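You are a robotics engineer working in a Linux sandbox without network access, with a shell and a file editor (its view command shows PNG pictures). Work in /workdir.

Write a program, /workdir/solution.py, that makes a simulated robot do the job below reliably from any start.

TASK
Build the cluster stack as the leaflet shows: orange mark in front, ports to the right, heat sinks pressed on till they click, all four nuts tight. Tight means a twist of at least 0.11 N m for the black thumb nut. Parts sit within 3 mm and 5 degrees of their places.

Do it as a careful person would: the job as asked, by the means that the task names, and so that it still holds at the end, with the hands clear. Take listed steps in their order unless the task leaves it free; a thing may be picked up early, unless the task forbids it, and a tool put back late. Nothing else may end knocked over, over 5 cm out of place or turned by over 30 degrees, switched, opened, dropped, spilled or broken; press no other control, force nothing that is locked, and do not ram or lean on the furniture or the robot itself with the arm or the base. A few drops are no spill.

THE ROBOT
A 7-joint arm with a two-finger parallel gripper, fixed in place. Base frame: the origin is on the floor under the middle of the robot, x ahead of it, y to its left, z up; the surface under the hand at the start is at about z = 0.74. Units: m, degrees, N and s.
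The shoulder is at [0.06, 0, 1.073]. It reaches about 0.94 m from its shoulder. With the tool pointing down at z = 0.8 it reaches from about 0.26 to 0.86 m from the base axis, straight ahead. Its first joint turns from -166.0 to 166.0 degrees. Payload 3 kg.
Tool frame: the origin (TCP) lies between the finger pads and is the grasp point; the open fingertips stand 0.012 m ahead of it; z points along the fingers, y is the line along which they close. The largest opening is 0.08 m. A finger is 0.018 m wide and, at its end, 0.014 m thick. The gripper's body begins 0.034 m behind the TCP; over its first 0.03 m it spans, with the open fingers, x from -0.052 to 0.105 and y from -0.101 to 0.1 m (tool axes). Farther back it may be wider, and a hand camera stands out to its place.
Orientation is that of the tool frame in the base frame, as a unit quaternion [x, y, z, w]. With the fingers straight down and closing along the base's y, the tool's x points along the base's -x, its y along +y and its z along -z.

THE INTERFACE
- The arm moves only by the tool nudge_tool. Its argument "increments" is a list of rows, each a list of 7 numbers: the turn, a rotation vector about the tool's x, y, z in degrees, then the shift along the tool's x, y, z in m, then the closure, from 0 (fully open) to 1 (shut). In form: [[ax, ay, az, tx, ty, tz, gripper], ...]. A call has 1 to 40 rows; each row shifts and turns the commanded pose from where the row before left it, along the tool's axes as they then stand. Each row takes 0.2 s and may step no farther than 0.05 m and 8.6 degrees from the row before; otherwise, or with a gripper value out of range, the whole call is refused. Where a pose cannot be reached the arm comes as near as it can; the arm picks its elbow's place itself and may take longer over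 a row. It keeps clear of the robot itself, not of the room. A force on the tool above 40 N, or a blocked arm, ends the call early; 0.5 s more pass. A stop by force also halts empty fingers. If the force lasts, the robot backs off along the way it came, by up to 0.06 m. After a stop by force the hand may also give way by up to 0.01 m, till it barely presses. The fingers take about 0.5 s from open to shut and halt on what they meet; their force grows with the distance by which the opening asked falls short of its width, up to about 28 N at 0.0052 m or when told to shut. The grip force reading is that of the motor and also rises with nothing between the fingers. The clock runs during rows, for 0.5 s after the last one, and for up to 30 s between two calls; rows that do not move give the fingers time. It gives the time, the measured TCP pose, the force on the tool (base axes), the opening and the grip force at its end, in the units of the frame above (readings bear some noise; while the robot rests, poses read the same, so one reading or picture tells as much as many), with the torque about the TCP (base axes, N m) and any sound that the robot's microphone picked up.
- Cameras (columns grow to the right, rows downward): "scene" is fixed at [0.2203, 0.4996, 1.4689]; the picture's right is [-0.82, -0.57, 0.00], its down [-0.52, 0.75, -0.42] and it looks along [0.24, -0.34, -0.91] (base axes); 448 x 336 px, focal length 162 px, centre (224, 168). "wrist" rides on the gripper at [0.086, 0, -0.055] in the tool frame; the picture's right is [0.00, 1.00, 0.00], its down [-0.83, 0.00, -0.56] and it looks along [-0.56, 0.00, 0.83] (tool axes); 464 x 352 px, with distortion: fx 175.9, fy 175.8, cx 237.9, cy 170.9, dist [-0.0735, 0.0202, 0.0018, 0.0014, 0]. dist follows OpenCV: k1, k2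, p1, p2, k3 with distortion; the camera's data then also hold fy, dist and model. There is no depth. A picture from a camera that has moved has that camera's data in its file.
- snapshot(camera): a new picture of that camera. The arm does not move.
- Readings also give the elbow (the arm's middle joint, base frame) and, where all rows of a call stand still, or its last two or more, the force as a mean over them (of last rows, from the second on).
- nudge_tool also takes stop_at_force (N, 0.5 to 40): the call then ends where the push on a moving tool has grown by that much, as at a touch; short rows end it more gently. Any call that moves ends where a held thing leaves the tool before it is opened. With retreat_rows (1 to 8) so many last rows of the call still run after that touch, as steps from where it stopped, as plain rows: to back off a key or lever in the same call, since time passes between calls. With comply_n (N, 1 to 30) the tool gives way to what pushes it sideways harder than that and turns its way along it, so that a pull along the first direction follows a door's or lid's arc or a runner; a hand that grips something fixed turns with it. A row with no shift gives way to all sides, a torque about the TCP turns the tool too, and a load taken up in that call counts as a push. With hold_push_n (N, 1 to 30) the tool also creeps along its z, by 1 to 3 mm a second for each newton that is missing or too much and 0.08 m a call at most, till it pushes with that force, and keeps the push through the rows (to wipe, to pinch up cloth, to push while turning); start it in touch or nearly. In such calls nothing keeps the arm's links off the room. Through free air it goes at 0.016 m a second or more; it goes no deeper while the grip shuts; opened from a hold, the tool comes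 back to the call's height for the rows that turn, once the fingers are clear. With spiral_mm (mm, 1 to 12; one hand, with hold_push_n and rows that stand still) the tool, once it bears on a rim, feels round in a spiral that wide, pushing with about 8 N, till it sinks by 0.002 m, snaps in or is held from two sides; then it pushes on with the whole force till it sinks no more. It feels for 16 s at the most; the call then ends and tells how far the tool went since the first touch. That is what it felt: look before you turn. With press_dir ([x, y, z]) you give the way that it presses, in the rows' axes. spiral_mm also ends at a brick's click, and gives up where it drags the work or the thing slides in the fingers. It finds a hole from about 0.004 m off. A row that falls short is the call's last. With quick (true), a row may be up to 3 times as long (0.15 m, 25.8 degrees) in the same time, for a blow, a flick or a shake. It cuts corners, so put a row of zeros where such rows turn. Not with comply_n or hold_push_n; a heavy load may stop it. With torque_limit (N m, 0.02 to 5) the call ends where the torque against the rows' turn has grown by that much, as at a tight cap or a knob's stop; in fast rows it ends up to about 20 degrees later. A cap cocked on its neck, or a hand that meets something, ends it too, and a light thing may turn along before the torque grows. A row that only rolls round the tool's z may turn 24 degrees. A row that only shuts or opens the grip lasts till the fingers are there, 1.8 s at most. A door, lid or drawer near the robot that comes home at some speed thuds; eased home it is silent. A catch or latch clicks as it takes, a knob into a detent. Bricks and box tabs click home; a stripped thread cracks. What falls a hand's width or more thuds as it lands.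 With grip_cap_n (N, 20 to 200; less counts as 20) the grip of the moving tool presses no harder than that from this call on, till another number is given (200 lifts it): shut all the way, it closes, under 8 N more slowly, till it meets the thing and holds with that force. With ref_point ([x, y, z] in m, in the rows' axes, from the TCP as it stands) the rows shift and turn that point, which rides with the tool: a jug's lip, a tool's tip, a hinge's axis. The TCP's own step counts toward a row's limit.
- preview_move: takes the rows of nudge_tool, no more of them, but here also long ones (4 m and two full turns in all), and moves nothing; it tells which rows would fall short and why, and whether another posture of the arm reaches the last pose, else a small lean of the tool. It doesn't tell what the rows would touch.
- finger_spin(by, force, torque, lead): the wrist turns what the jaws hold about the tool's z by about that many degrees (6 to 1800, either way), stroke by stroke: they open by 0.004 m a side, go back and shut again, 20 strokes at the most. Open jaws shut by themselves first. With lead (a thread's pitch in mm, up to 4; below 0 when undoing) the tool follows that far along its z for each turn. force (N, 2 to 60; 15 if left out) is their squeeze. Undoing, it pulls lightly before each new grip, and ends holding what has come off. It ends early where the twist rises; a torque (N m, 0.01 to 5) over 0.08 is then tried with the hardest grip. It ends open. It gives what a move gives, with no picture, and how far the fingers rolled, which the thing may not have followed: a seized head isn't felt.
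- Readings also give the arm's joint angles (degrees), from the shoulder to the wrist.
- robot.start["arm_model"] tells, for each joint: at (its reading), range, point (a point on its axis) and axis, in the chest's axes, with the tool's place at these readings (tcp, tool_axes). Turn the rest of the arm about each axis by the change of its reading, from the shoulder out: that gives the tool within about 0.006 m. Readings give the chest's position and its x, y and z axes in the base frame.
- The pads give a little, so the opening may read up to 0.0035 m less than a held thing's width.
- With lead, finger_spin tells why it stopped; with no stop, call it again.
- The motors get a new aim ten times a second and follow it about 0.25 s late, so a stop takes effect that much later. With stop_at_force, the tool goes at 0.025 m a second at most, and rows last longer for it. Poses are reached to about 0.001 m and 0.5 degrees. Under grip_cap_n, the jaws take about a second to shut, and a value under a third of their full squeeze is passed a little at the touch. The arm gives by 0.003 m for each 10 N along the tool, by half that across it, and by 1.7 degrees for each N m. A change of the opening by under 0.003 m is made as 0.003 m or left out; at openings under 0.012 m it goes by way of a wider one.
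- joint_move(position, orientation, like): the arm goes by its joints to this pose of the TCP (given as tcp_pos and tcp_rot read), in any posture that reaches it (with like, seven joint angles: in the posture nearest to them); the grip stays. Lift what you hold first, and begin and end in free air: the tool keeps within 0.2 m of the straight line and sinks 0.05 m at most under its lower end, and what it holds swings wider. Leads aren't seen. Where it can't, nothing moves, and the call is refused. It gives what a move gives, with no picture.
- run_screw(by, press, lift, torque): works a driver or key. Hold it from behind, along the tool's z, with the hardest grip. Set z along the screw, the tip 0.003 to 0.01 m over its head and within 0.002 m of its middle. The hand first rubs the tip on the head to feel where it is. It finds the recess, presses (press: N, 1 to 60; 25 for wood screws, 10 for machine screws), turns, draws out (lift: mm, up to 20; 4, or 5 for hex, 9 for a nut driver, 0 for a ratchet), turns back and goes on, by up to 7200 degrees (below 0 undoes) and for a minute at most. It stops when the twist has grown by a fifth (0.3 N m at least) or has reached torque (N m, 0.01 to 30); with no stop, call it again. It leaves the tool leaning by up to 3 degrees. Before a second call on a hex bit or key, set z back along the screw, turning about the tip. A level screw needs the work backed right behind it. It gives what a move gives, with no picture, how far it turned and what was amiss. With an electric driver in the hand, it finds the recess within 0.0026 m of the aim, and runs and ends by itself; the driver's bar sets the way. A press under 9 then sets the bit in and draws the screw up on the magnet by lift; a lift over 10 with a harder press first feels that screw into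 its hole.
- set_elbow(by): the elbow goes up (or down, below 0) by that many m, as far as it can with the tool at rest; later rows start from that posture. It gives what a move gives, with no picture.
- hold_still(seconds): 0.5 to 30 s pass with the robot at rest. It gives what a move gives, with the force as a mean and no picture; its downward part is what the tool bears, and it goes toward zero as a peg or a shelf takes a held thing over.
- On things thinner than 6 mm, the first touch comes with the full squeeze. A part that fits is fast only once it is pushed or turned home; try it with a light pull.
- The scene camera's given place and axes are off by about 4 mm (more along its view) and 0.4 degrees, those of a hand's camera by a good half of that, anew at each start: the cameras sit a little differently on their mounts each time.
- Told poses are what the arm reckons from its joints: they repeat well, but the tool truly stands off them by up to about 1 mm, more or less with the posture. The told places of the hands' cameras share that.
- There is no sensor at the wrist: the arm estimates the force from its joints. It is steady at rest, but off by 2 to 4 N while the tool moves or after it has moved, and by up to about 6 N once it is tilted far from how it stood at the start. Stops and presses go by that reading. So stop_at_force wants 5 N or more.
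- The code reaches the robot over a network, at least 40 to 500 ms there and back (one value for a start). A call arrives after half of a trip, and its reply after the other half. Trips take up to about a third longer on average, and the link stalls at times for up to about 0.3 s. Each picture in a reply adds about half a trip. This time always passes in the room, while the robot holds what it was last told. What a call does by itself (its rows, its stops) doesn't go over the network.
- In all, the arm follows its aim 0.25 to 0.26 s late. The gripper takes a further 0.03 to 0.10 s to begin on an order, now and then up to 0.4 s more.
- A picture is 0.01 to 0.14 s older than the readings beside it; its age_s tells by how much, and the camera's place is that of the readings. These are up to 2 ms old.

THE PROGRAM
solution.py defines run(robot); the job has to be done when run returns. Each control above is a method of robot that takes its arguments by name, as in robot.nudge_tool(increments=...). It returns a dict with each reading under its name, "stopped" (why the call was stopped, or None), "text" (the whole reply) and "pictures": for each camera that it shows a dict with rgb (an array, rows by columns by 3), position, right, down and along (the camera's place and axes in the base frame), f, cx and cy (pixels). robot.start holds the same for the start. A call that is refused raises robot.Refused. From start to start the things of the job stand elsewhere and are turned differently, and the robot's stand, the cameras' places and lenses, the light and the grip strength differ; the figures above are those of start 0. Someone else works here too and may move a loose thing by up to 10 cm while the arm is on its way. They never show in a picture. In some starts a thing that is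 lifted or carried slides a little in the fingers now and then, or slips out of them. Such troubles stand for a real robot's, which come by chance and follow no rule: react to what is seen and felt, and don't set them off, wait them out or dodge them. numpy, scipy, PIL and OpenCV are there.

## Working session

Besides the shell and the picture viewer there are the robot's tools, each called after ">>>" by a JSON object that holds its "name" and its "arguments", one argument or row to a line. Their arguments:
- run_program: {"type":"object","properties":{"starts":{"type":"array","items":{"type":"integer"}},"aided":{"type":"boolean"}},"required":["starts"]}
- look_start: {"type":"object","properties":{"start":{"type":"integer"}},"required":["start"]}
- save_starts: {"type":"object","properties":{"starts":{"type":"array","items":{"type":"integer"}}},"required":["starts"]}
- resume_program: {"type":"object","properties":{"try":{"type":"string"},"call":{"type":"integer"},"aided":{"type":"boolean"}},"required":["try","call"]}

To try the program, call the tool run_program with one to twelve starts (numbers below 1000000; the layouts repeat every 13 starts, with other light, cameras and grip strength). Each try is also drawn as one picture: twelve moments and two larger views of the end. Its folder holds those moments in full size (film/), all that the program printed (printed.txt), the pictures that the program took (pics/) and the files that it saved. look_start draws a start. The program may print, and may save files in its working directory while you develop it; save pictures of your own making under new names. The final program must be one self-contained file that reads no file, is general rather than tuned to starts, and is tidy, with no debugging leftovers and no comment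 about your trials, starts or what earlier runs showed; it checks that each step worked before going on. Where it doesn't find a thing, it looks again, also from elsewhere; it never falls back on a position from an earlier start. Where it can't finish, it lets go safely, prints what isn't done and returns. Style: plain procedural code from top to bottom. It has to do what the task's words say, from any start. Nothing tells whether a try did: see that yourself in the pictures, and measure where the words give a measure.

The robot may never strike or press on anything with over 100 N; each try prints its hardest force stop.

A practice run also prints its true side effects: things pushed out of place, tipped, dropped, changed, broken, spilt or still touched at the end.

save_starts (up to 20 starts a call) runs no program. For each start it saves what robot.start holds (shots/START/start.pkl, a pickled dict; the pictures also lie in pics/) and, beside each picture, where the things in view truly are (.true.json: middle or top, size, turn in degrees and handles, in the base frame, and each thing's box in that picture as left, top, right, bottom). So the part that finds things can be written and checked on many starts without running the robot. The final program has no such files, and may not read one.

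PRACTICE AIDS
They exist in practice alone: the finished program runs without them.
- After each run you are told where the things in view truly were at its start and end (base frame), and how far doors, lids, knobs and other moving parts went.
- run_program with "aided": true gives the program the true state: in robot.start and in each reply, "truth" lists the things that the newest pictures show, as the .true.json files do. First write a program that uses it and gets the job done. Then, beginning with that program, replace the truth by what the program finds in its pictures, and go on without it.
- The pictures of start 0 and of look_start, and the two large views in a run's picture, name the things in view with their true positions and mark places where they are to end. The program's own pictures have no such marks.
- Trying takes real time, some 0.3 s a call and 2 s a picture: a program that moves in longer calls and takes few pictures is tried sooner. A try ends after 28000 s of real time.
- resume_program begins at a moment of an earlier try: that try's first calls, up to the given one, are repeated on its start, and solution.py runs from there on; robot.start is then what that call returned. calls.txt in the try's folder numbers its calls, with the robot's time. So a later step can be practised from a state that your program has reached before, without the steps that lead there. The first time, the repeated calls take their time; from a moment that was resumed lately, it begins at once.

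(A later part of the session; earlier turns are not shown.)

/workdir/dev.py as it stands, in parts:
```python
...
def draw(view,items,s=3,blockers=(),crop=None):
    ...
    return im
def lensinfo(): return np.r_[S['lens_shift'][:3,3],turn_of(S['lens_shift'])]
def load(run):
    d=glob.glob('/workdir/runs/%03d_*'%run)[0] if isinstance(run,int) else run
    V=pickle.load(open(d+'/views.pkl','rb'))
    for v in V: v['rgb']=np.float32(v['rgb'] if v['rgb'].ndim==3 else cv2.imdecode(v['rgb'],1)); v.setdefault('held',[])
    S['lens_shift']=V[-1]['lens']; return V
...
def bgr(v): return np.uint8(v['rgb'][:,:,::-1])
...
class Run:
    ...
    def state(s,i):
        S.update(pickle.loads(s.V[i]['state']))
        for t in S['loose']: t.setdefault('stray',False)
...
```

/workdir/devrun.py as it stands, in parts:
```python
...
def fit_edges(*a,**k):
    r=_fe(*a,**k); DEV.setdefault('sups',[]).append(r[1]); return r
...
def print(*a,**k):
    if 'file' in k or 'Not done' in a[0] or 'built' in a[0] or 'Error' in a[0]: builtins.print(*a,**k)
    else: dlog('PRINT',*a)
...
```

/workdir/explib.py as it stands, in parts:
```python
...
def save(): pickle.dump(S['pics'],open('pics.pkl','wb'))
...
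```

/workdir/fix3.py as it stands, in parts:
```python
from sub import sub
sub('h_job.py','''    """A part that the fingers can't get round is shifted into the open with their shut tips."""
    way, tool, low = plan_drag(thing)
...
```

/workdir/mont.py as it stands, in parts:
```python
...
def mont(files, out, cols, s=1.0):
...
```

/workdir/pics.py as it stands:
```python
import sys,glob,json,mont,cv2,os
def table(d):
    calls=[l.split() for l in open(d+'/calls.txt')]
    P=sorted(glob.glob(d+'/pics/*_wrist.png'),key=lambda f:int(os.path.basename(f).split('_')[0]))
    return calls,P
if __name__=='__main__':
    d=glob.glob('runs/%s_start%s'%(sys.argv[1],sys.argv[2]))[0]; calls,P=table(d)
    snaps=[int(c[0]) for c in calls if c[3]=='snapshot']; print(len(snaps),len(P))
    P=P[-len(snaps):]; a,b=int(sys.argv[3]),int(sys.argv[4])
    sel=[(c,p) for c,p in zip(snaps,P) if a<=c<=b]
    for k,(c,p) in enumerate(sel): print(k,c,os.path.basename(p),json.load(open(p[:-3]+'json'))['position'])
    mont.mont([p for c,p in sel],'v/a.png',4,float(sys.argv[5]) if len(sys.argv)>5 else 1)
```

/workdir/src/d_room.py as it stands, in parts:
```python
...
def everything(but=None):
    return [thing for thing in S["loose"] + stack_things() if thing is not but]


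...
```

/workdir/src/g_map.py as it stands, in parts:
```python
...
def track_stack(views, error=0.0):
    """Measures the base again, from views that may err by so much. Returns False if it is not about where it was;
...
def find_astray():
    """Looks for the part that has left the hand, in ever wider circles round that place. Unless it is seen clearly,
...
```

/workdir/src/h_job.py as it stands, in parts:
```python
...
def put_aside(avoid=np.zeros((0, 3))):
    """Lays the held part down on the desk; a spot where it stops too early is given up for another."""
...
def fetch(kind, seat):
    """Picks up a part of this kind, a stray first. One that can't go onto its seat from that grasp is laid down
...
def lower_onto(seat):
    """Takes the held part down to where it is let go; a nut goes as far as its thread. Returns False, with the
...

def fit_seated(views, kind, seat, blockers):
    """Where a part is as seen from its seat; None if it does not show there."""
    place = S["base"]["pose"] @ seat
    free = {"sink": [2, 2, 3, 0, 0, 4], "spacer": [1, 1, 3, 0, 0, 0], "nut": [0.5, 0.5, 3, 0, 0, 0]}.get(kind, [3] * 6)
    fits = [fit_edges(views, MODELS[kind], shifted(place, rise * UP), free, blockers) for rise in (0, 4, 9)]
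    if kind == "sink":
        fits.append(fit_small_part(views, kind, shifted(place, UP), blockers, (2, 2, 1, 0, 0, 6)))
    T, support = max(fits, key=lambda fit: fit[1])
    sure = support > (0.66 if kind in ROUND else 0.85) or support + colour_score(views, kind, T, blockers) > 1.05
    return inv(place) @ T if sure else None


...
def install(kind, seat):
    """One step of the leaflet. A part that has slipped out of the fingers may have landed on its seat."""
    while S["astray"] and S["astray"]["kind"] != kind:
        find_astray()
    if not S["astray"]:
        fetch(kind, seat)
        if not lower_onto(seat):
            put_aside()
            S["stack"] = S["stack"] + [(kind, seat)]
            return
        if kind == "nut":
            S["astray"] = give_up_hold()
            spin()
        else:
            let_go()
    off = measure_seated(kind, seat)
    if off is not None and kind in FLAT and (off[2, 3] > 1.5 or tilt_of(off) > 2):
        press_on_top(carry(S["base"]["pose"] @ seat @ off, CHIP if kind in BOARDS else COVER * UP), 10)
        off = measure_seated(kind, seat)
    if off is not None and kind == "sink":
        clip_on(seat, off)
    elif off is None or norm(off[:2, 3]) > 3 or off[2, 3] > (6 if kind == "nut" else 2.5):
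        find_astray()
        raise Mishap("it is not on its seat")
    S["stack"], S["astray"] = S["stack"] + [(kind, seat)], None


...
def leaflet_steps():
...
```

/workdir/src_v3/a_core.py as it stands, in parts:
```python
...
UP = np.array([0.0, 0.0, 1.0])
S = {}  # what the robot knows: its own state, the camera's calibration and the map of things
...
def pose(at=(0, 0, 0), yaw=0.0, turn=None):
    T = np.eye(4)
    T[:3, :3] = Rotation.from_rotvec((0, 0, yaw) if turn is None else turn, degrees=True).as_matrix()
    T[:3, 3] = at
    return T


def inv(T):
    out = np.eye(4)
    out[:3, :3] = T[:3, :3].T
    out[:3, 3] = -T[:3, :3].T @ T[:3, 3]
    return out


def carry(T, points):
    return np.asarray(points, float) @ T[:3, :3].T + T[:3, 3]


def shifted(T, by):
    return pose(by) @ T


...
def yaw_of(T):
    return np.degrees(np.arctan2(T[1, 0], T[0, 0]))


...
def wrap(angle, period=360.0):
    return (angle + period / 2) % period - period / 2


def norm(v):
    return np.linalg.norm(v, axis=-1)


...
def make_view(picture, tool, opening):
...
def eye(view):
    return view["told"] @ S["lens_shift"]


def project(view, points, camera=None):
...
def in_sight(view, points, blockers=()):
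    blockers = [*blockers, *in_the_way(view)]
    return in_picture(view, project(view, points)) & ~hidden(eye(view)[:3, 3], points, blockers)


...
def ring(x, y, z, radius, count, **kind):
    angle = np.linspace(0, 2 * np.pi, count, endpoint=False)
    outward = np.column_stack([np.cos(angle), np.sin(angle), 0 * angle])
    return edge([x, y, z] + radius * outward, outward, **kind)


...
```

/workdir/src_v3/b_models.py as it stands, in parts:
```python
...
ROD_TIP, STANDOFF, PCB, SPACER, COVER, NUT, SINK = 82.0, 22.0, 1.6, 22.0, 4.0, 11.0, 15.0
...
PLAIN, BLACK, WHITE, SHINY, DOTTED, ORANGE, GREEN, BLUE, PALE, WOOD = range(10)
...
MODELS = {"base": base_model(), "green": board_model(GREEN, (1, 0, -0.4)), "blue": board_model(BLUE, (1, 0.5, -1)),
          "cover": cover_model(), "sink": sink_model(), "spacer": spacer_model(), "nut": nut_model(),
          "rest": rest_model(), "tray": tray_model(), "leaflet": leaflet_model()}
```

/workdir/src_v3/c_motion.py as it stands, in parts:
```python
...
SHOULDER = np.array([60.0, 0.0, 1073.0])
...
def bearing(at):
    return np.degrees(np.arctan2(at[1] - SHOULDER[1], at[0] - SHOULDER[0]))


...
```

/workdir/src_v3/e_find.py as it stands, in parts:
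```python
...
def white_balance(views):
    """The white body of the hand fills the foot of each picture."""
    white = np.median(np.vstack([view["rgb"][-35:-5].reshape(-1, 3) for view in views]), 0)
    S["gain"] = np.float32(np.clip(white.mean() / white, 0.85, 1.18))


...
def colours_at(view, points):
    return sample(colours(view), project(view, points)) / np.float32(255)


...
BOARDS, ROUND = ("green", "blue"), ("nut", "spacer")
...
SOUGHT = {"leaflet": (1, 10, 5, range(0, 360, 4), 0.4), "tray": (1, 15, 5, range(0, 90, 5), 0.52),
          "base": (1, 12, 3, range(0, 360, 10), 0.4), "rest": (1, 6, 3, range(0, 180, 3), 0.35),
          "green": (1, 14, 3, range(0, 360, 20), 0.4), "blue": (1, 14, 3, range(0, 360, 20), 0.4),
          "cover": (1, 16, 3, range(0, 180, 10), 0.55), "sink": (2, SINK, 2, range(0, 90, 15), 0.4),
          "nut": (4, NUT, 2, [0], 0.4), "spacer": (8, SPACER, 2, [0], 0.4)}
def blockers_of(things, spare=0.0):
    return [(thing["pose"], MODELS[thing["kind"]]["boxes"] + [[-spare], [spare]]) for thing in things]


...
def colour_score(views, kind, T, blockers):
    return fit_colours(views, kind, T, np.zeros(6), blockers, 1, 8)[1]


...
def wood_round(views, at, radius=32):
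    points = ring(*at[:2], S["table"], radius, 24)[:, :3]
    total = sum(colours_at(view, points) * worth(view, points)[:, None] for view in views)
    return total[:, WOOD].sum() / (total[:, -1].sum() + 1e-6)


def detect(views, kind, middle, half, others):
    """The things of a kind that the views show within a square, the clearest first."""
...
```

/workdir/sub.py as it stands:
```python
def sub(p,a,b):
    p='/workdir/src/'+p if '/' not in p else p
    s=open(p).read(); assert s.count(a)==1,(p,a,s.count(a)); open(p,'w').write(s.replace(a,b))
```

View /workdir/v/a.png

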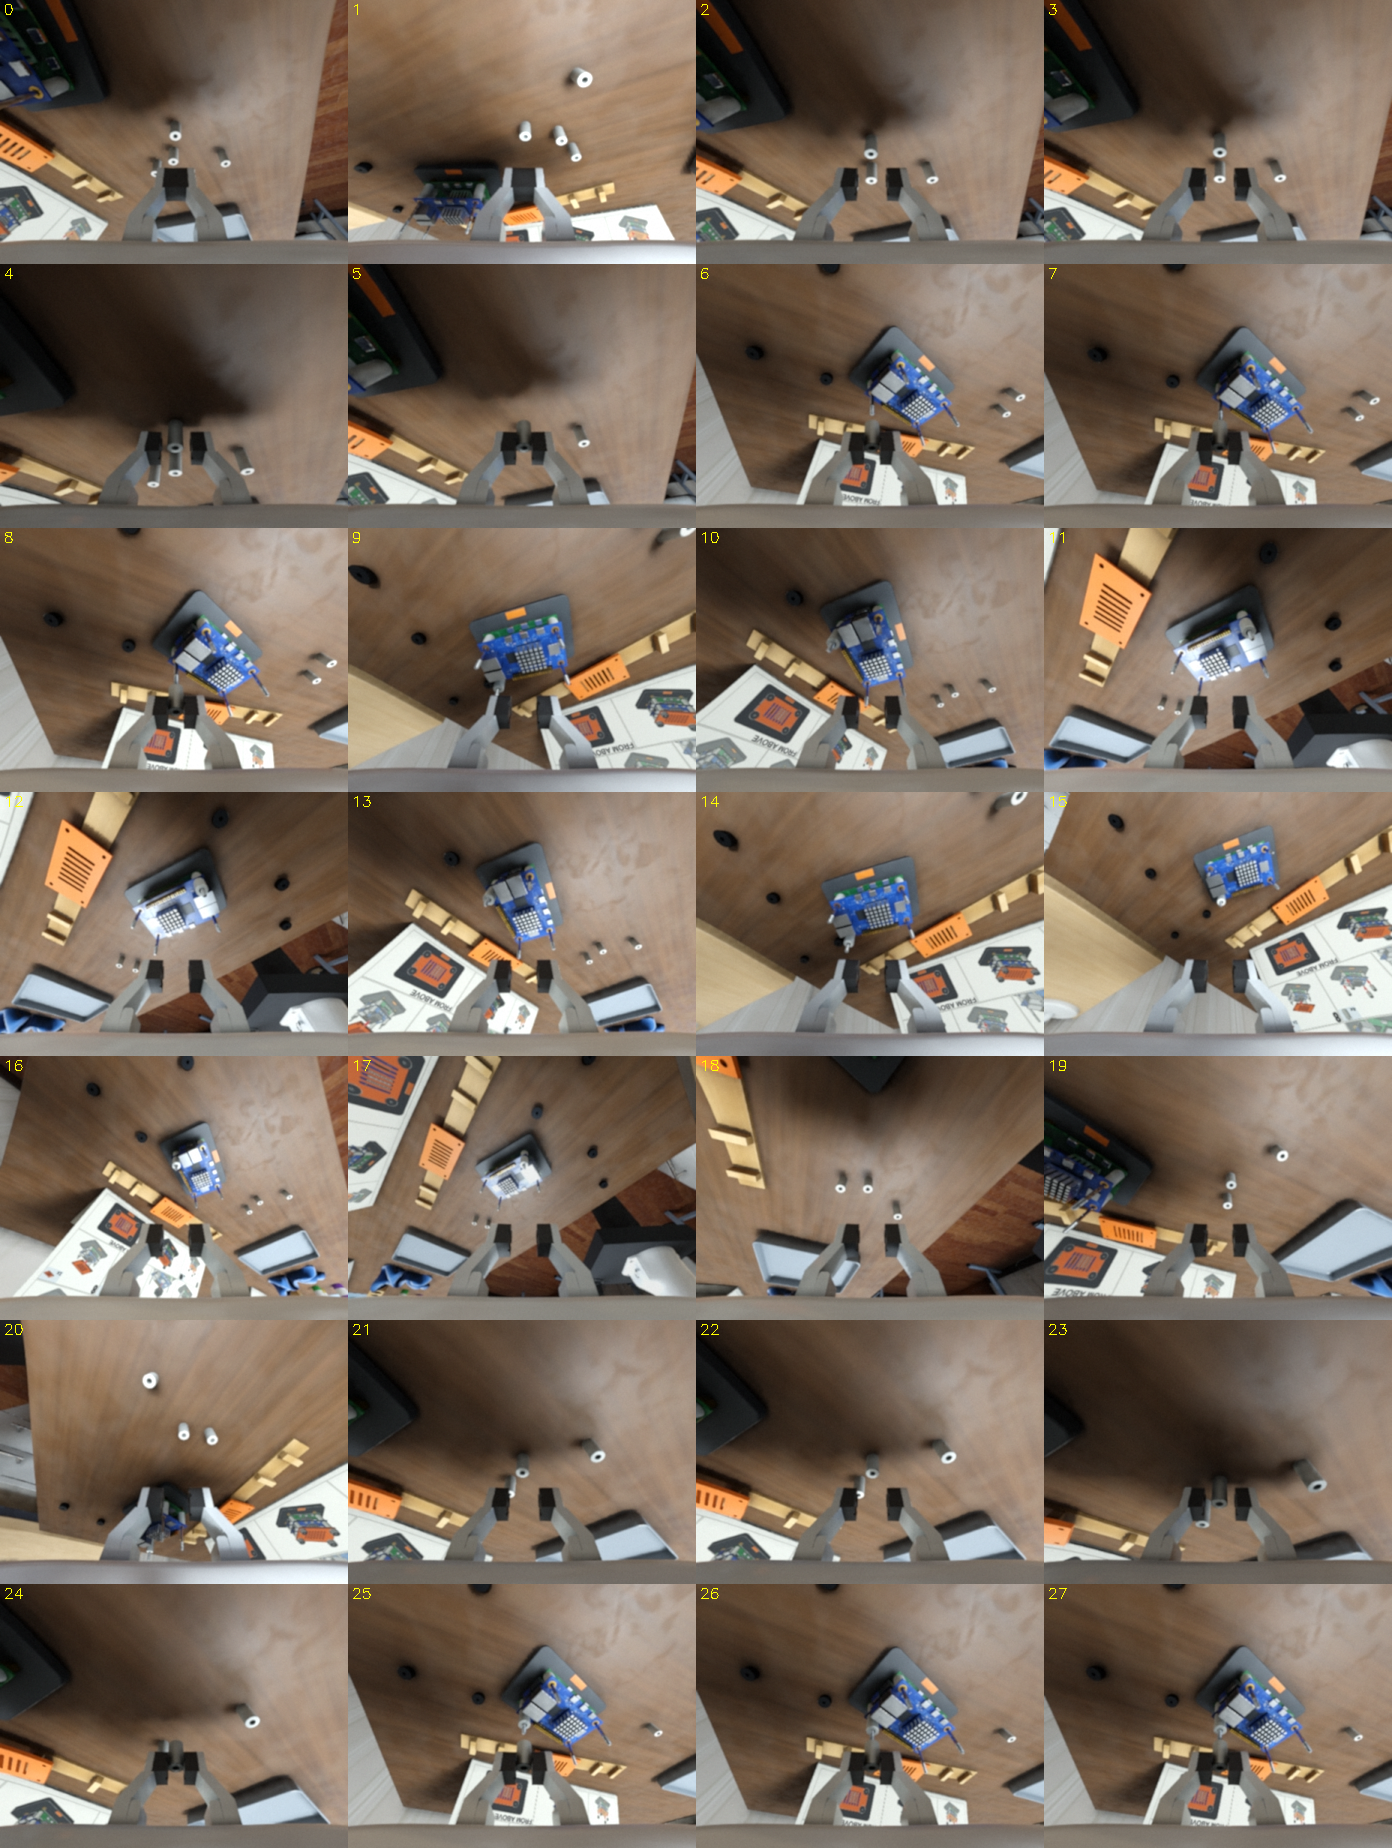

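```bash
cd /workdir; cat > t207.py <<'EOF'
from dev import *
import json
from pics import table
r=Run(31,116); r.state(60); S['lens_shift']=np.eye(4); S['held']=None
calls,P=table('runs/032_start207'); snaps=[int(c[0]) for c in calls if c[3]=='snapshot']; P=P[-len(snaps):]
def pv(c,opening=18.5):
    f=P[snaps.index(c)]; j=json.load(open(f[:-3]+'json')); j['rgb']=cv2.imread(f)[:,:,::-1]
    v=make_view(j,np.eye(4),opening); v['tool']=v['told']@inv(S['mount']); return v
S['loose']=[]; S['stack']=[]; S['base']['pose']=pose((462,484,740),-63)
cal=[pv(c,80) for c in snaps if c<60]; white_balance(cal[:4])
cal=[v for v in cal if 150<norm(eye(v)[:3,3]-(462,484,770))<230][:8]
T,s=fit_edges(cal,MODELS['base'],S['base']['pose'],[5,5,0,0,0,5],(),(10,8,6,4,3,2,2,1.5),True); print(len(cal),T[:3,3],s,lensinfo()); S['base']['pose']=T
steps=leaflet_steps(); S['stack']=steps[:9]; V=[pv(c) for c in (508,510,512)]
print(track_stack(V),S['base']['pose'][:3,3]); seat=steps[8][1]; S['stack']=steps[:8]; bl=blockers_of(everything()); place=S['base']['pose']@seat
if __name__=='__main__':
  for rise in (0,4,9,14):
    T,s=fit_edges(V,MODELS['spacer'],shifted(place,rise*UP),[1,1,3,0,0,0],bl); print(rise,(inv(place)@T)[:3,3],s,colour_score(V,'spacer',T,bl),[round(fit_edges([v],MODELS['spacer'],T,[.1,.1,.1,0,0,0],bl,[1.5])[1],2) for v in V])
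  ims=[]
  for v in V:
    c=project(v,carry(place,[0,0,15]))*7+3
    ims.append(cv2.getRectSubPix(draw(v,[(MODELS['spacer'],place)],7,bl),(420,420),tuple(map(float,c))))
  mont.mont(ims,'v/b.png',3,1)
EOF
python3 t207.py; python3 pics.py 032 207 548 640 0.6 | awk '{printf "%s:%s ",$1,$2}'
```

```text
8 [460.7  484.44 740.  ] 0.8651315789473684 [ 1.91  0.17  3.61  0.3   0.13 -0.12]
True [461.04 484.78 740.17]
0 [-0.01 -0.85  0.41] 0.5830258302583026 0.28102149302904755 [np.float64(0.32), np.float64(0.89), np.float64(0.52)]
4 [0.   0.56 4.98] 0.5099778270509978 0.1610013132393575 [np.float64(0.37), np.float64(0.25), np.float64(0.65)]
9 [0.09 0.77 5.75] 0.5464362850971922 0.15442767945879166 [np.float64(0.28), np.float64(0.4), np.float64(0.63)]
14 [-0.16 -0.81 15.5 ] 0.3114119922630561 0.3129751799699629 [np.float64(0.0), np.float64(0.33), np.float64(0.31)]
414:415 0:549 1:558 2:560 3:562 4:564 5:566 6:568 7:572 8:574 9:576 10:581 11:583 12:585 13:587 14:590 15:593 16:598 17:600 18:602 19:605 20:607 21:609 22:612 23:614 24:616 25:622 26:627 27:629 28:631 29:634 30:636 31:638 
```

View /workdir/v/b.png

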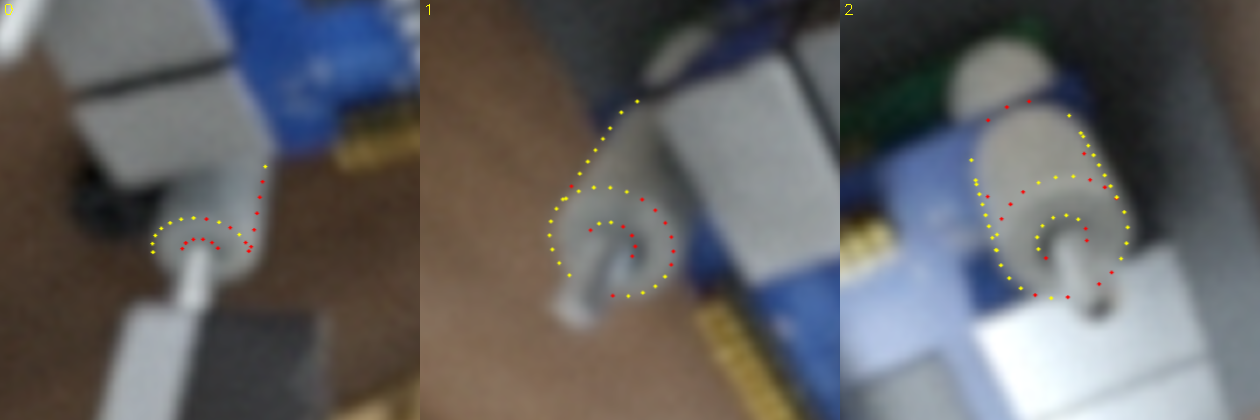

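View /workdir/v/a.png

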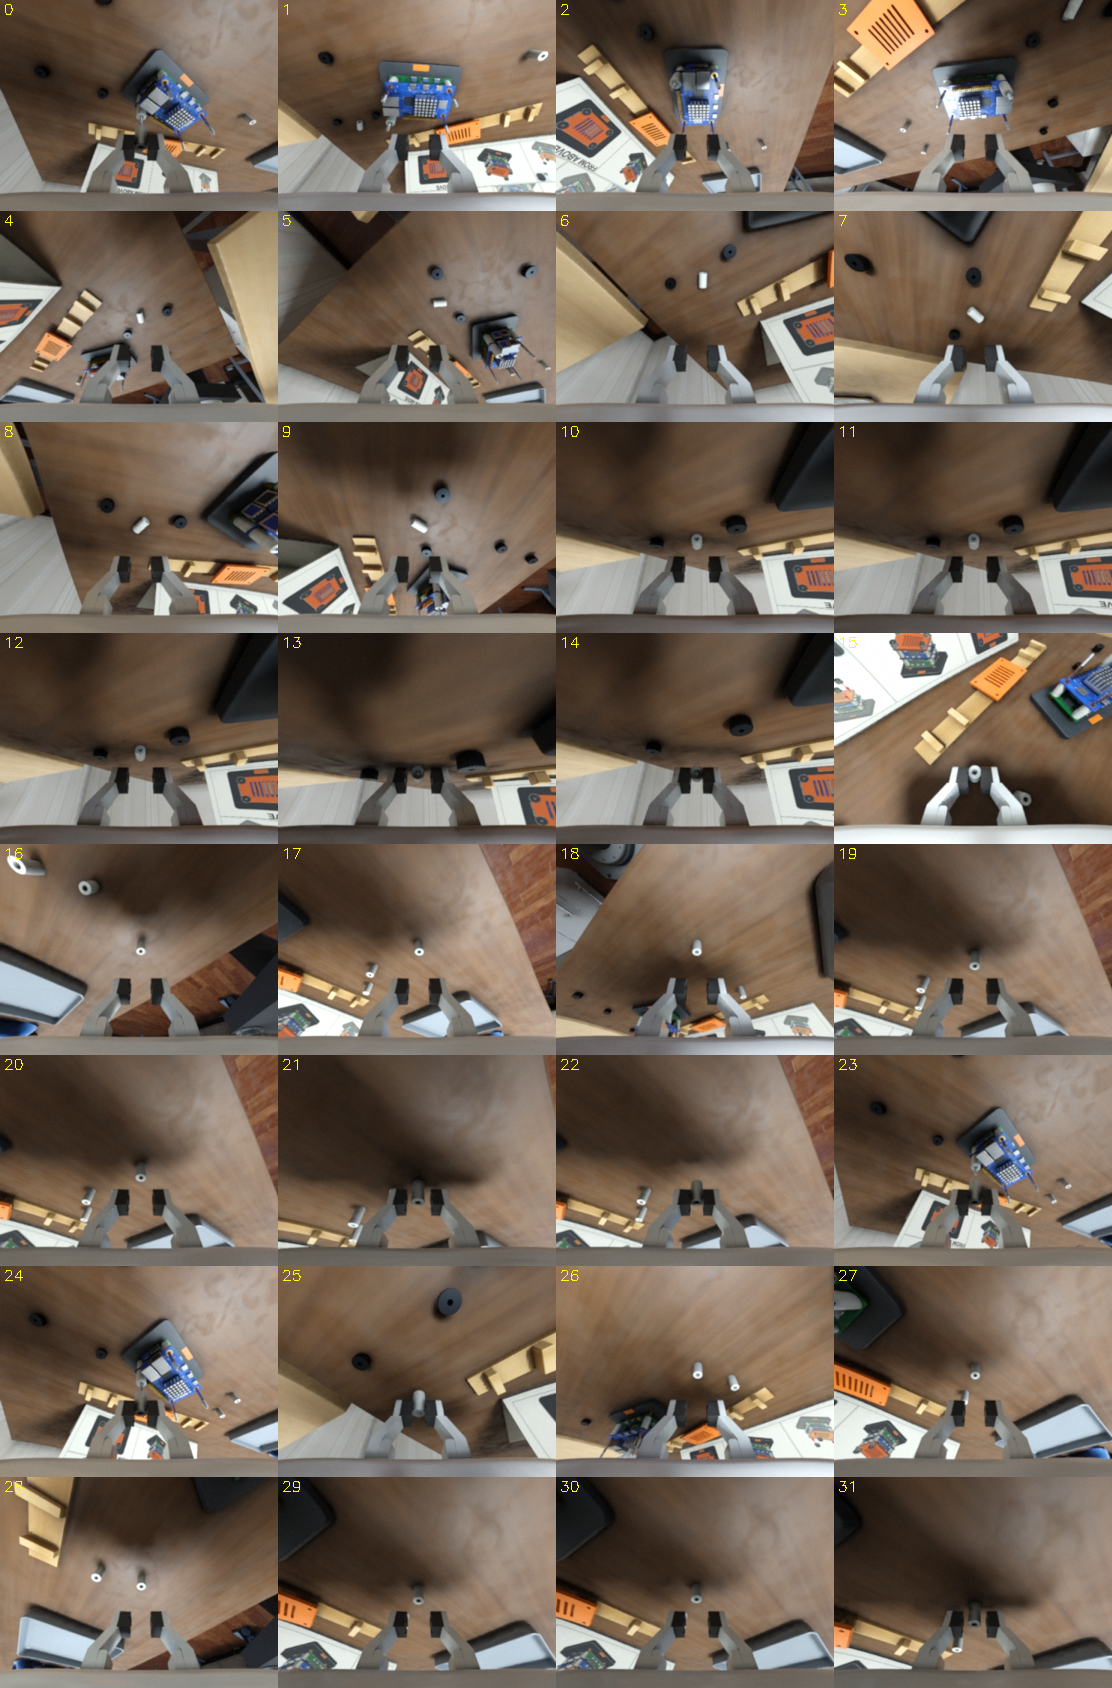

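```bash
cd /workdir; cat > seat2.py <<'EOF'
from dev import *
import os
if not os.path.exists('seatcases2.pk'):
  C=[]
  for d in sorted(glob.glob('runs/03[01]_start*')):
      run,st=int(d[5:8]),int(d.split('start')[1]); r=Run(run,st)
      for l in open(r.d+'/log.txt'):
        w=l.split()
        if len(w)>5 and w[2]=='fit_seated' and w[5] in('nut','spacer'):
            i=int(w[4][1:]); C.append((st,i,w[5],l.strip()[-50:],[r.V[k] for k in (i-2,i-1,i)],r.V[1:5]))
  pickle.dump(C,open('seatcases2.pk','wb'))
C=pickle.load(open('seatcases2.pk','rb'))
dec=lambda V:[dict(v,rgb=np.float32(cv2.imdecode(v['rgb'],1))) for v in V]
BODY_PTS=np.vstack([ring(0,0,SPACER,4.4,12)[:,:3],*(ring(0,0,z,4.4,8)[:,:3] for z in (8,15))])
def feats(V,seat,bl):
    place=S['base']['pose']@seat
    fits=[fit_edges(V,MODELS['spacer'],shifted(place,rise*UP),[1,1,3,0,0,0],bl) for rise in (0,4,9)]
    T,s=max(fits,key=lambda f:f[1]); pts=carry(place,BODY_PTS); sh=[]
    for v in V:
        ok=in_sight(v,pts,bl); c=colours_at(v,pts)
        if ok.sum()>8: sh.append((c[ok,PLAIN].mean(),np.clip(c[ok,PLAIN]-c[ok,BLACK],0,1).mean()))
    sh=np.array(sh)
    return [s,colour_score(V,'spacer',T,bl),sh[:,0].min(),sh[:,0].mean(),sh[:,1].min(),sh[:,1].mean(),(inv(place)@T)[2,3],fits[0][1]]
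steps=leaflet_steps(); out=[]
for st,i,k,l,V,W in C:
    if k!='spacer': continue
    white_balance(dec(W)); S.update(pickle.loads(V[-1]['state'])); V=dec(V); track_stack(V)
    n=len(S['stack'])-1; seat=S['stack'][-1][1]; full=S['stack']; S['stack']=full[:-1]
    truth=not('None' in l and (st,i)!=(104,194))
    out.append([st,i,n,truth,*feats(V,seat,blockers_of(everything()))])
    S['stack']=full if truth else full[:-1]
    for m in range(n+1,n+4):
        if steps[m][0]!='spacer': break
        out.append([st,i,m,0,*feats(V,steps[m][1],blockers_of(everything()))])
out=np.array(out,float); np.save('seat2.npy',out)
for t in (1,0):
    a=out[out[:,3]==t]; print(t,len(a)); print(np.percentile(a[:,4:],[0,1,5,50,95,99,100],axis=0))
EOF
time python3 seat2.py
```

```text
1 190
[[ 0.68 -0.08  0.48  0.81  0.34  0.65 -1.67  0.68]
 [ 0.77  0.07  0.64  0.86  0.46  0.75 -1.26  0.77]
 [ 0.81  0.24  0.75  0.9   0.55  0.81 -1.07  0.81]
 [ 0.92  0.68  0.98  0.99  0.92  0.96 -0.44  0.91]
 [ 0.97  0.83  1.    1.    1.    1.    0.02  0.97]
 [ 0.98  0.87  1.    1.    1.    1.    0.23  0.98]
 [ 0.99  0.93  1.    1.    1.    1.    0.39  0.99]]
0 293
[[ 0.27 -0.25  0.    0.11  0.    0.02 -4.3   0.19]
 [ 0.34 -0.21  0.    0.17  0.    0.03 -2.87  0.29]
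 [ 0.37 -0.13  0.    0.22  0.    0.06 -2.01  0.34]
 [ 0.48 -0.    0.18  0.38  0.07  0.29  3.12  0.45]
 [ 0.58  0.2   0.45  0.61  0.28  0.54  9.63  0.56]
 [ 0.63  0.3   0.54  0.68  0.47  0.64 10.96  0.6 ]
 [ 0.67  0.33  0.72  0.73  0.59  0.65 11.67  0.65]]
real	1m28.161s
user	1m26.504s
sys	0m1.800s
```

```bash
cd /workdir; python3 - <<'EOF'
import numpy as np
np.set_printoptions(precision=2,suppress=True,linewidth=200)
o=np.load('seat2.npy')
for name,f in (('s+mean',o[:,4]+o[:,7]),('s+2mean',o[:,4]+2*o[:,7]),('s0+mean',o[:,11]+o[:,7]),('s+meanNB',o[:,4]+o[:,9])):
    print(name,np.sort(f[o[:,3]==1])[:4],np.sort(f[o[:,3]==0])[-4:])
print(o[o[:,0]==104][-1:], o[(o[:,0]==104)&(o[:,3]==1)][-1])
EOF
cat > t207b.py <<'EOF'
from t207 import *
src=open('seat2.py').read(); exec(src[src.index('BODY_PTS='):src.index('steps=leaflet')])
for cs in ((508,510,512),(558,560,562),(514,516,518),(520,522,524)):
    V=[pv(c) for c in cs]; print(cs,np.array(feats(V,steps[8][1],bl)),np.array(feats(V,steps[9][1],bl))[[0,3]])
EOF
python3 t207b.py
```

```text
s+mean [1.68 1.69 1.71 1.71] [1.16 1.17 1.17 1.18]
s+2mean [2.52 2.57 2.58 2.59] [1.79 1.8  1.81 1.9 ]
s0+mean [1.68 1.69 1.71 1.71] [1.14 1.14 1.15 1.16]
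s+meanNB [1.58 1.61 1.61 1.61] [1.11 1.11 1.11 1.12]
[[104.   194.    11.     0.     0.53   0.1    0.18   0.35   0.17   0.34   5.14   0.47]] [104.   194.    10.     1.     0.68   0.05   0.99   1.     0.98   0.99  -1.67   0.68]
8 [460.7  484.44 740.  ] 0.8651315789473684 [ 1.91  0.17  3.61  0.3   0.13 -0.12]
True [461.04 484.78 740.17]
(508, 510, 512) [0.58 0.28 0.89 0.96 0.77 0.91 0.41 0.58] [0.41 0.47]
(558, 560, 562) [0.64 0.34 1.   1.   0.94 0.97 0.13 0.64] [0.28 0.52]
(514, 516, 518) [ 0.69  0.67  1.    1.    1.    1.   -0.31  0.69] [0.26 0.54]
(520, 522, 524) [0.93 0.67 1.   1.   1.   1.   0.05 0.93] [0.33 0.61]
```

```bash
cd /workdir; cat > fix4.py <<'EOF'
from sub import sub
sub('h_job.py','''def fit_seated(views, kind, seat, blockers):
''','''def greyness(views, place, blockers):
    """How much of a spacer's place is without colour. That also holds in the shade, where its edges fade."""
    points = carry(place, np.vstack([ring(0, 0, z, 4.4, 12)[:, :3] for z in (8, 15, SPACER)]))
    grey = np.concatenate([colours_at(view, points)[in_sight(view, points, blockers), PLAIN] for view in views])
    return grey.sum() / max(len(grey), 20)


def fit_seated(views, kind, seat, blockers):
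''')
sub('h_job.py','''    free = {"sink": [2, 2, 3, 0, 0, 4], "spacer": [1, 1, 3, 0, 0, 0], "nut": [0.5, 0.5, 3, 0, 0, 0]}.get(kind, [3] * 6)
''','''    if kind == "spacer":
        T, support = fit_edges(views, MODELS[kind], place, [1, 1, 1, 0, 0, 0], blockers)
        return inv(place) @ T if support + greyness(views, place, blockers) > 1.37 else None
    free = {"sink": [2, 2, 3, 0, 0, 4], "nut": [0.5, 0.5, 3, 0, 0, 0]}.get(kind, [3] * 6)
''')
sub('h_job.py','''support > (0.66 if kind in ROUND else 0.85)''','''support > (0.7 if kind == "nut" else 0.85)''')
sub('h_job.py','''    while S["astray"] and S["astray"]["kind"] != kind:
        find_astray()
    if not S["astray"]:
        fetch(kind, seat)
        if not lower_onto(seat):
            put_aside()
            S["stack"] = S["stack"] + [(kind, seat)]
            return
''','''    if any(filled is seat for _, filled in S["stack"]):
        return
    while S["astray"] and S["astray"]["kind"] != kind:
        find_astray()
    if not S["astray"]:
        fetch(kind, seat)
        if not lower_onto(seat):
            S["stack"] = S["stack"] + [(kind, seat)]
            put_aside()
            return
''')
EOF
python3 fix4.py; cat > seat3.py <<'EOF'
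from dev import *
C=pickle.load(open('seatcases2.pk','rb'))
dec=lambda V:[dict(v,rgb=np.float32(cv2.imdecode(v['rgb'],1))) for v in V]
def f(V,seat):
    bl=blockers_of(everything()); place=S['base']['pose']@seat; T,s=fit_edges(V,MODELS['spacer'],place,[1,1,1,0,0,0],bl)
    return s+greyness(V,place,bl),fit_seated(V,'spacer',seat,bl) is not None,(inv(place)@T)[2,3]
steps=leaflet_steps(); out=[]
for st,i,k,l,V,W in C:
    if k!='spacer': continue
    white_balance(dec(W)); S.update(pickle.loads(V[-1]['state'])); V=dec(V); track_stack(V)
    n=len(S['stack'])-1; seat=S['stack'][-1][1]; full=S['stack']; S['stack']=full[:-1]
    truth=not('None' in l and (st,i)!=(104,194))
    out.append([truth,*f(V,seat)])
    S['stack']=full if truth else full[:-1]
    for m in range(n+1,n+4):
        if steps[m][0]!='spacer': break
        out.append([0,*f(V,steps[m][1])])
o=np.array(out,float); p,n=o[o[:,0]==1],o[o[:,0]==0]; print(len(p),np.sort(p[:,1])[:5],p[:,2].mean(),p[:,3].min(),p[:,3].max(),len(n),np.sort(n[:,1])[-5:],n[:,2].mean())
EOF
python3 seat3.py; cat > t207c.py <<'EOF'
from t207 import *
for cs in ((508,510,512),(558,560,562)):
    V=[pv(c) for c in cs]; print(fit_seated(V,'spacer',steps[8][1],bl) is not None,greyness(V,place,bl),fit_seated(V,'spacer',steps[9][1],bl))
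EOF
python3 t207c.py; python3 pics.py 032 206 60 70 >/dev/null; python3 - <<'EOF'
import json
from pics import table
for st in (206,):
    calls,P=table('runs/032_start%d'%st); snaps=[int(c[0]) for c in calls if c[3]=='snapshot']; P=P[-len(snaps):]
    print(' '.join('%d:%d'%(c,1000*json.load(open(p[:-3]+'json'))['position'][2]) for c,p in zip(snaps,P) if 60<c<420))
EOF
```

```text
190 [1.65 1.71 1.71 1.71 1.74] 1.0 -1.2157081543283539 0.20931105134627614 293 [1.12 1.13 1.14 1.14 1.16] 0.0
8 [460.7  484.44 740.  ] 0.8651315789473684 [ 1.91  0.17  3.61  0.3   0.13 -0.12]
True [461.04 484.78 740.17]
True 0.9751783 None
True 0.99775916 None
61:905 64:904 67:904 72:824 74:825 76:796 79:825 81:905 83:898 85:898 92:913 94:914 96:913 98:871 100:871 102:871 105:832 107:833 109:803 112:834 114:849 116:840 118:841 124:914 126:914 128:915 131:879 133:917 135:908 138:872 140:872 142:842 145:873 146:873 148:846 154:914 156:915 158:914 161:877 163:876 165:875 167:876 182:914 184:914 186:914 188:875 190:874 192:874 195:848 197:819 200:849 202:914 204:906 206:905 211:913 213:914 215:913 217:874 219:873 221:873 224:847 226:848 228:819 231:848 233:912 235:905 237:905 242:912 244:912 246:913 248:873 250:872 252:872 255:846 257:849 259:819 262:849 264:912 266:906 268:905 273:912 275:911 277:911 279:872 281:873 283:874 286:846 288:849 290:848 292:849 294:819 297:849 299:910 301:905 303:904 308:910 310:910 312:911 314:889 316:889 318:888 321:838 323:842 325:811 328:841 330:901 332:897 334:898 336:897 338:897 343:909 345:909 347:909 349:867 351:866 353:868 356:836 358:841 360:812 363:841 365:876 367:873 369:872 371:872 373:872 378:909 380:910 382:910 385:894 387:900 400:913 402:914 404:914 406:875 408:875 410:875 413:849 415:847 417:848 419:818
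```

```bash
cd /workdir; cat > t210c.py <<'EOF'
from dev import *
import json
from pics import table
r=Run(31,106); r.state(60); S['lens_shift']=np.eye(4); S['held']=None
calls,P=table('runs/032_start210'); snaps=[int(c[0]) for c in calls if c[3]=='snapshot']; P=P[-len(snaps):]
def pv(k,opening=80):
    f=P[k]; j=json.load(open(f[:-3]+'json')); j['rgb']=cv2.imread(f)[:,:,::-1]
    v=make_view(j,np.eye(4),opening); v['tool']=v['told']@inv(S['mount']); return v
S.update(loose=[],stack=[],base=None,table=740.,desk=None)
if __name__=='__main__':
  print(' '.join('%d:(%.0f,%.0f,%.0f)'%(k,bearing(pv(k)['tool'][:3,3]),norm((pv(k)['tool'][:3,3]-SHOULDER)[:2]),pv(k)['tool'][2,3]-740) for k in range(62)))
  far=[pv(k) for k in range(1,5)]; white_balance(far); print(S['gain'])
  for g in detect(far,'base',(300,0),750,[]): print(g['pose'][:3,3],yaw_of(g['pose']),g['score'],wood_round(far,g['pose'][:3,3],95))
  mont.mont([bgr(pv(k)) for k in range(1,9)],'v/a.png',4,.85)
EOF
python3 t210c.py
```

```text
0:(53,523,298) 1:(-35,460,300) 2:(0,461,300) 3:(35,461,300) 4:(70,461,301) 5:(69,622,230) 6:(55,621,231) 7:(41,621,231) 8:(55,462,300) 9:(20,461,300) 10:(-15,461,300) 11:(63,621,230) 12:(48,621,230) 13:(35,621,230) 14:(-70,461,300) 15:(-35,462,300) 16:(0,461,300) 17:(35,461,300) 18:(70,461,300) 19:(105,461,300) 20:(71,534,230) 21:(57,534,231) 22:(43,534,230) 23:(-35,462,300) 24:(0,461,300) 25:(35,461,300) 26:(70,461,300) 27:(72,535,230) 28:(58,534,230) 29:(44,534,231) 30:(55,462,300) 31:(20,462,301) 32:(-15,461,300) 33:(63,622,230) 34:(49,621,231) 35:(35,621,230) 36:(72,533,230) 37:(58,533,231) 38:(44,533,231) 39:(59,582,121) 40:(58,570,121) 41:(58,614,117) 42:(58,547,115) 43:(60,589,118) 44:(56,582,121) 45:(57,596,120) 46:(26,451,190) 47:(42,451,190) 48:(58,451,190) 49:(73,450,190)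 50:(89,450,190) 51:(89,610,189) 52:(73,610,190) 53:(58,610,190) 54:(42,611,191) 55:(27,611,190) 56:(33,771,190) 57:(46,770,190) 58:(58,770,190) 59:(70,769,191) 60:(82,769,191) 61:(36,611,98)
[0.96 1.   1.05]
[548.64 697.21 740.  ] -57.73558609320287 0.4451999095131301 0.6877744895240243
```

View /workdir/v/a.png

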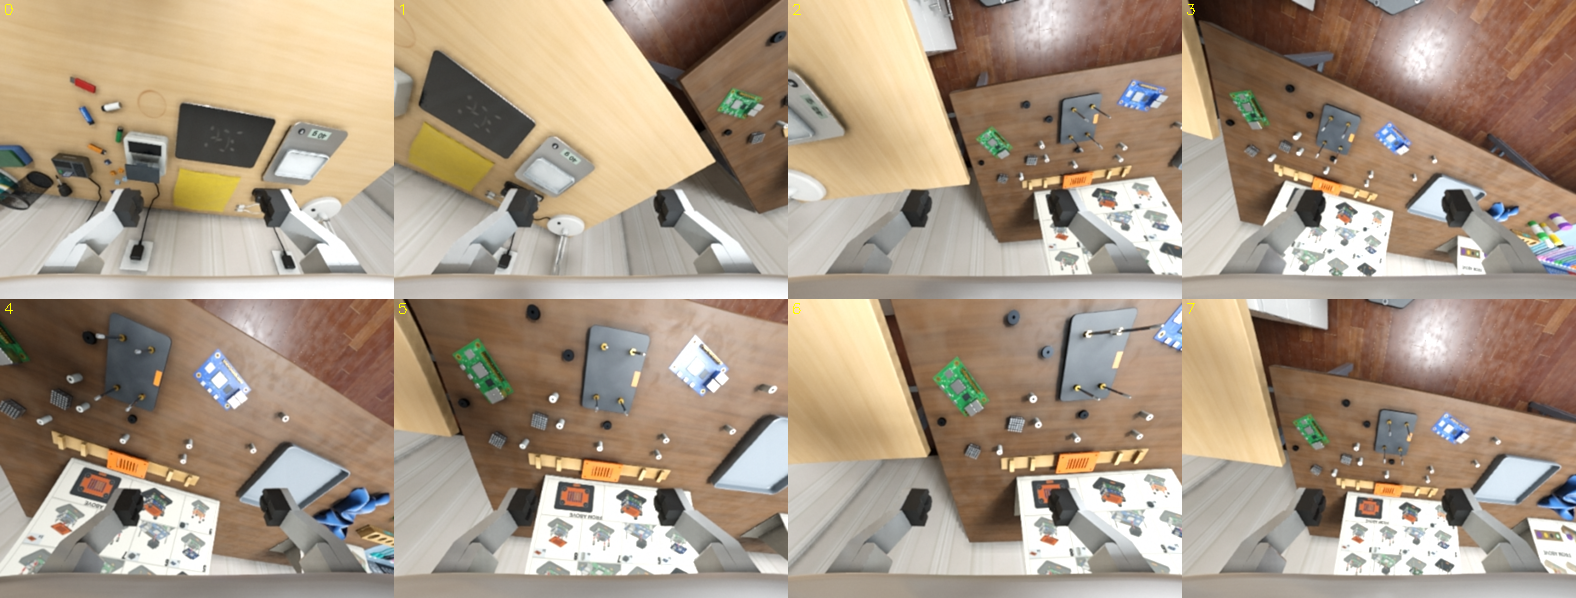

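```bash
cd /workdir; cat > basedata.py <<'EOF'
from dev import *
import json,os
from pics import table
r=Run(31,106); r.state(60); MOUNT=S['mount']
TB={0:(344,427,120),1:(425,535,131),2:(369,493,-133),3:(726,13,78),5:(667,281,37),6:(397,407,151),7:(415,299,132),8:(493,300,-33),9:(438,512,-115),10:(370,413,107),11:(404,556,-47),12:(462,484,-63)}
r=Run(31,108); r.state(60); B=S['base']['pose']; TB[4]=(*B[:2,3],yaw_of(B))
def pv(f):
    j=json.load(open(f[:-3]+'json')); j['rgb']=cv2.imread(f)[:,:,::-1]
    v=make_view(j,np.eye(4),80); v['tool']=v['told']@inv(MOUNT); return v
D={}
for d in sorted(glob.glob('runs/0[23]?_start*')):
    run,st=int(d[5:8]),int(d.split('start')[1])
    if run<27 or run==33 or not os.path.exists(d+'/pics'): continue
    P=sorted(glob.glob(d+'/pics/*_wrist.png'),key=lambda f:int(os.path.basename(f).split('_')[0]))
    V=[pv(f) for f in P[:45 if st==210 else 10]]
    far=[v for v in V if abs(v['tool'][2,3]-1040)<3]; near=[v for v in V if abs(v['tool'][2,3]-970)<3]
    if len(far)<4 or len(near)<3: print('skip',d); continue
    for v in V: v['rgb']=np.uint8(v['rgb'])
    D[run,st]=(far[:4],near[:3] if st!=210 else near[6:9],TB[st%13])
    if st==210: D[run,2100]=(far[4:7],near[9:12],TB[2])
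pickle.dump(D,open('basedata.pk','wb')); print(len(D),list(D))
EOF
python3 basedata.py; cat > baset.py <<'EOF'
from dev import *
import sys
D=pickle.load(open('basedata.pk','rb')); S.update(loose=[],stack=[],base=None,table=740.,desk=None,held=None,lens_shift=np.eye(4))
SOUGHT['base']=SOUGHT['base'][:4]+(0.2,)
def one(k):
    far,near,(x,y,a)=D[k]; far,near=([dict(v,rgb=np.float32(v['rgb'])) for v in V] for V in (far,near)); white_balance(far)
    right=lambda g:norm(g['pose'][:2,3]-(x,y))<15 and abs(wrap(yaw_of(g['pose'])-a))<15
    G=[g for g in detect(far,'base',(300,0),750,[]) if wood_round(far,g['pose'][:3,3],95)>=.5]
    N=detect(near,'base',np.array([x,y,740.]),130,[])
    f=lambda L,t:max([g['score'] for g in L if right(g)==t]+[0])
    return k,f(G,True),f(G,False),f(N,True),f(N,False)
if __name__=='__main__':
    from multiprocessing import Pool
    with Pool(4) as p: R=p.map(one,list(D))
    for r in sorted(R,key=lambda r:min(r[1],r[3]))[:14]: print(r[0],np.array(r[1:]))
    a=np.array([r[1:] for r in R]); print('min',a.min(0),'med',np.median(a,0),'max',a.max(0))
EOF
nproc; time python3 baset.py
```

```text
51 [(27, 40), (27, 41), (27, 42), (27, 45), (27, 50), (27, 51), (28, 43), (28, 44), (28, 46), (28, 47), (28, 48), (28, 49), (28, 52), (28, 55), (30, 53), (30, 54), (30, 56), (30, 57), (30, 58), (30, 59), (30, 61), (30, 62), (30, 63), (30, 64), (30, 65), (30, 68), (31, 104), (31, 106), (31, 107), (31, 108), (31, 109), (31, 110), (31, 111), (31, 112), (31, 113), (31, 114), (31, 115), (31, 116), (32, 200), (32, 201), (32, 202), (32, 203), (32, 204), (32, 205), (32, 206), (32, 207), (32, 208), (32, 209), (32, 210), (32, 2100), (32, 211)]
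2
(32, 210) [0.   0.45 0.58 0.  ]
(32, 2100) [0.39 0.46 0.55 0.  ]
(30, 56) [0.42 0.33 0.53 0.  ]
(30, 63) [0.44 0.42 0.52 0.27]
(32, 206) [0.44 0.39 0.57 0.25]
(28, 43) [0.5  0.34 0.61 0.  ]
(27, 41) [0.54 0.39 0.68 0.22]
(28, 48) [0.55 0.45 0.66 0.26]
(31, 116) [0.61 0.5  0.66 0.28]
(27, 42) [0.61 0.45 0.8  0.  ]
(31, 113) [0.61 0.45 0.71 0.28]
(32, 211) [0.61 0.33 0.82 0.  ]
(32, 207) [0.62 0.4  0.66 0.27]
(30, 65) [0.62 0.41 0.73 0.  ]
min [0.   0.   0.52 0.  ] med [0.71 0.3  0.84 0.  ] max [0.88 0.5  0.92 0.28]
real	1m6.616s
user	2m4.426s
sys	0m0.948s
```

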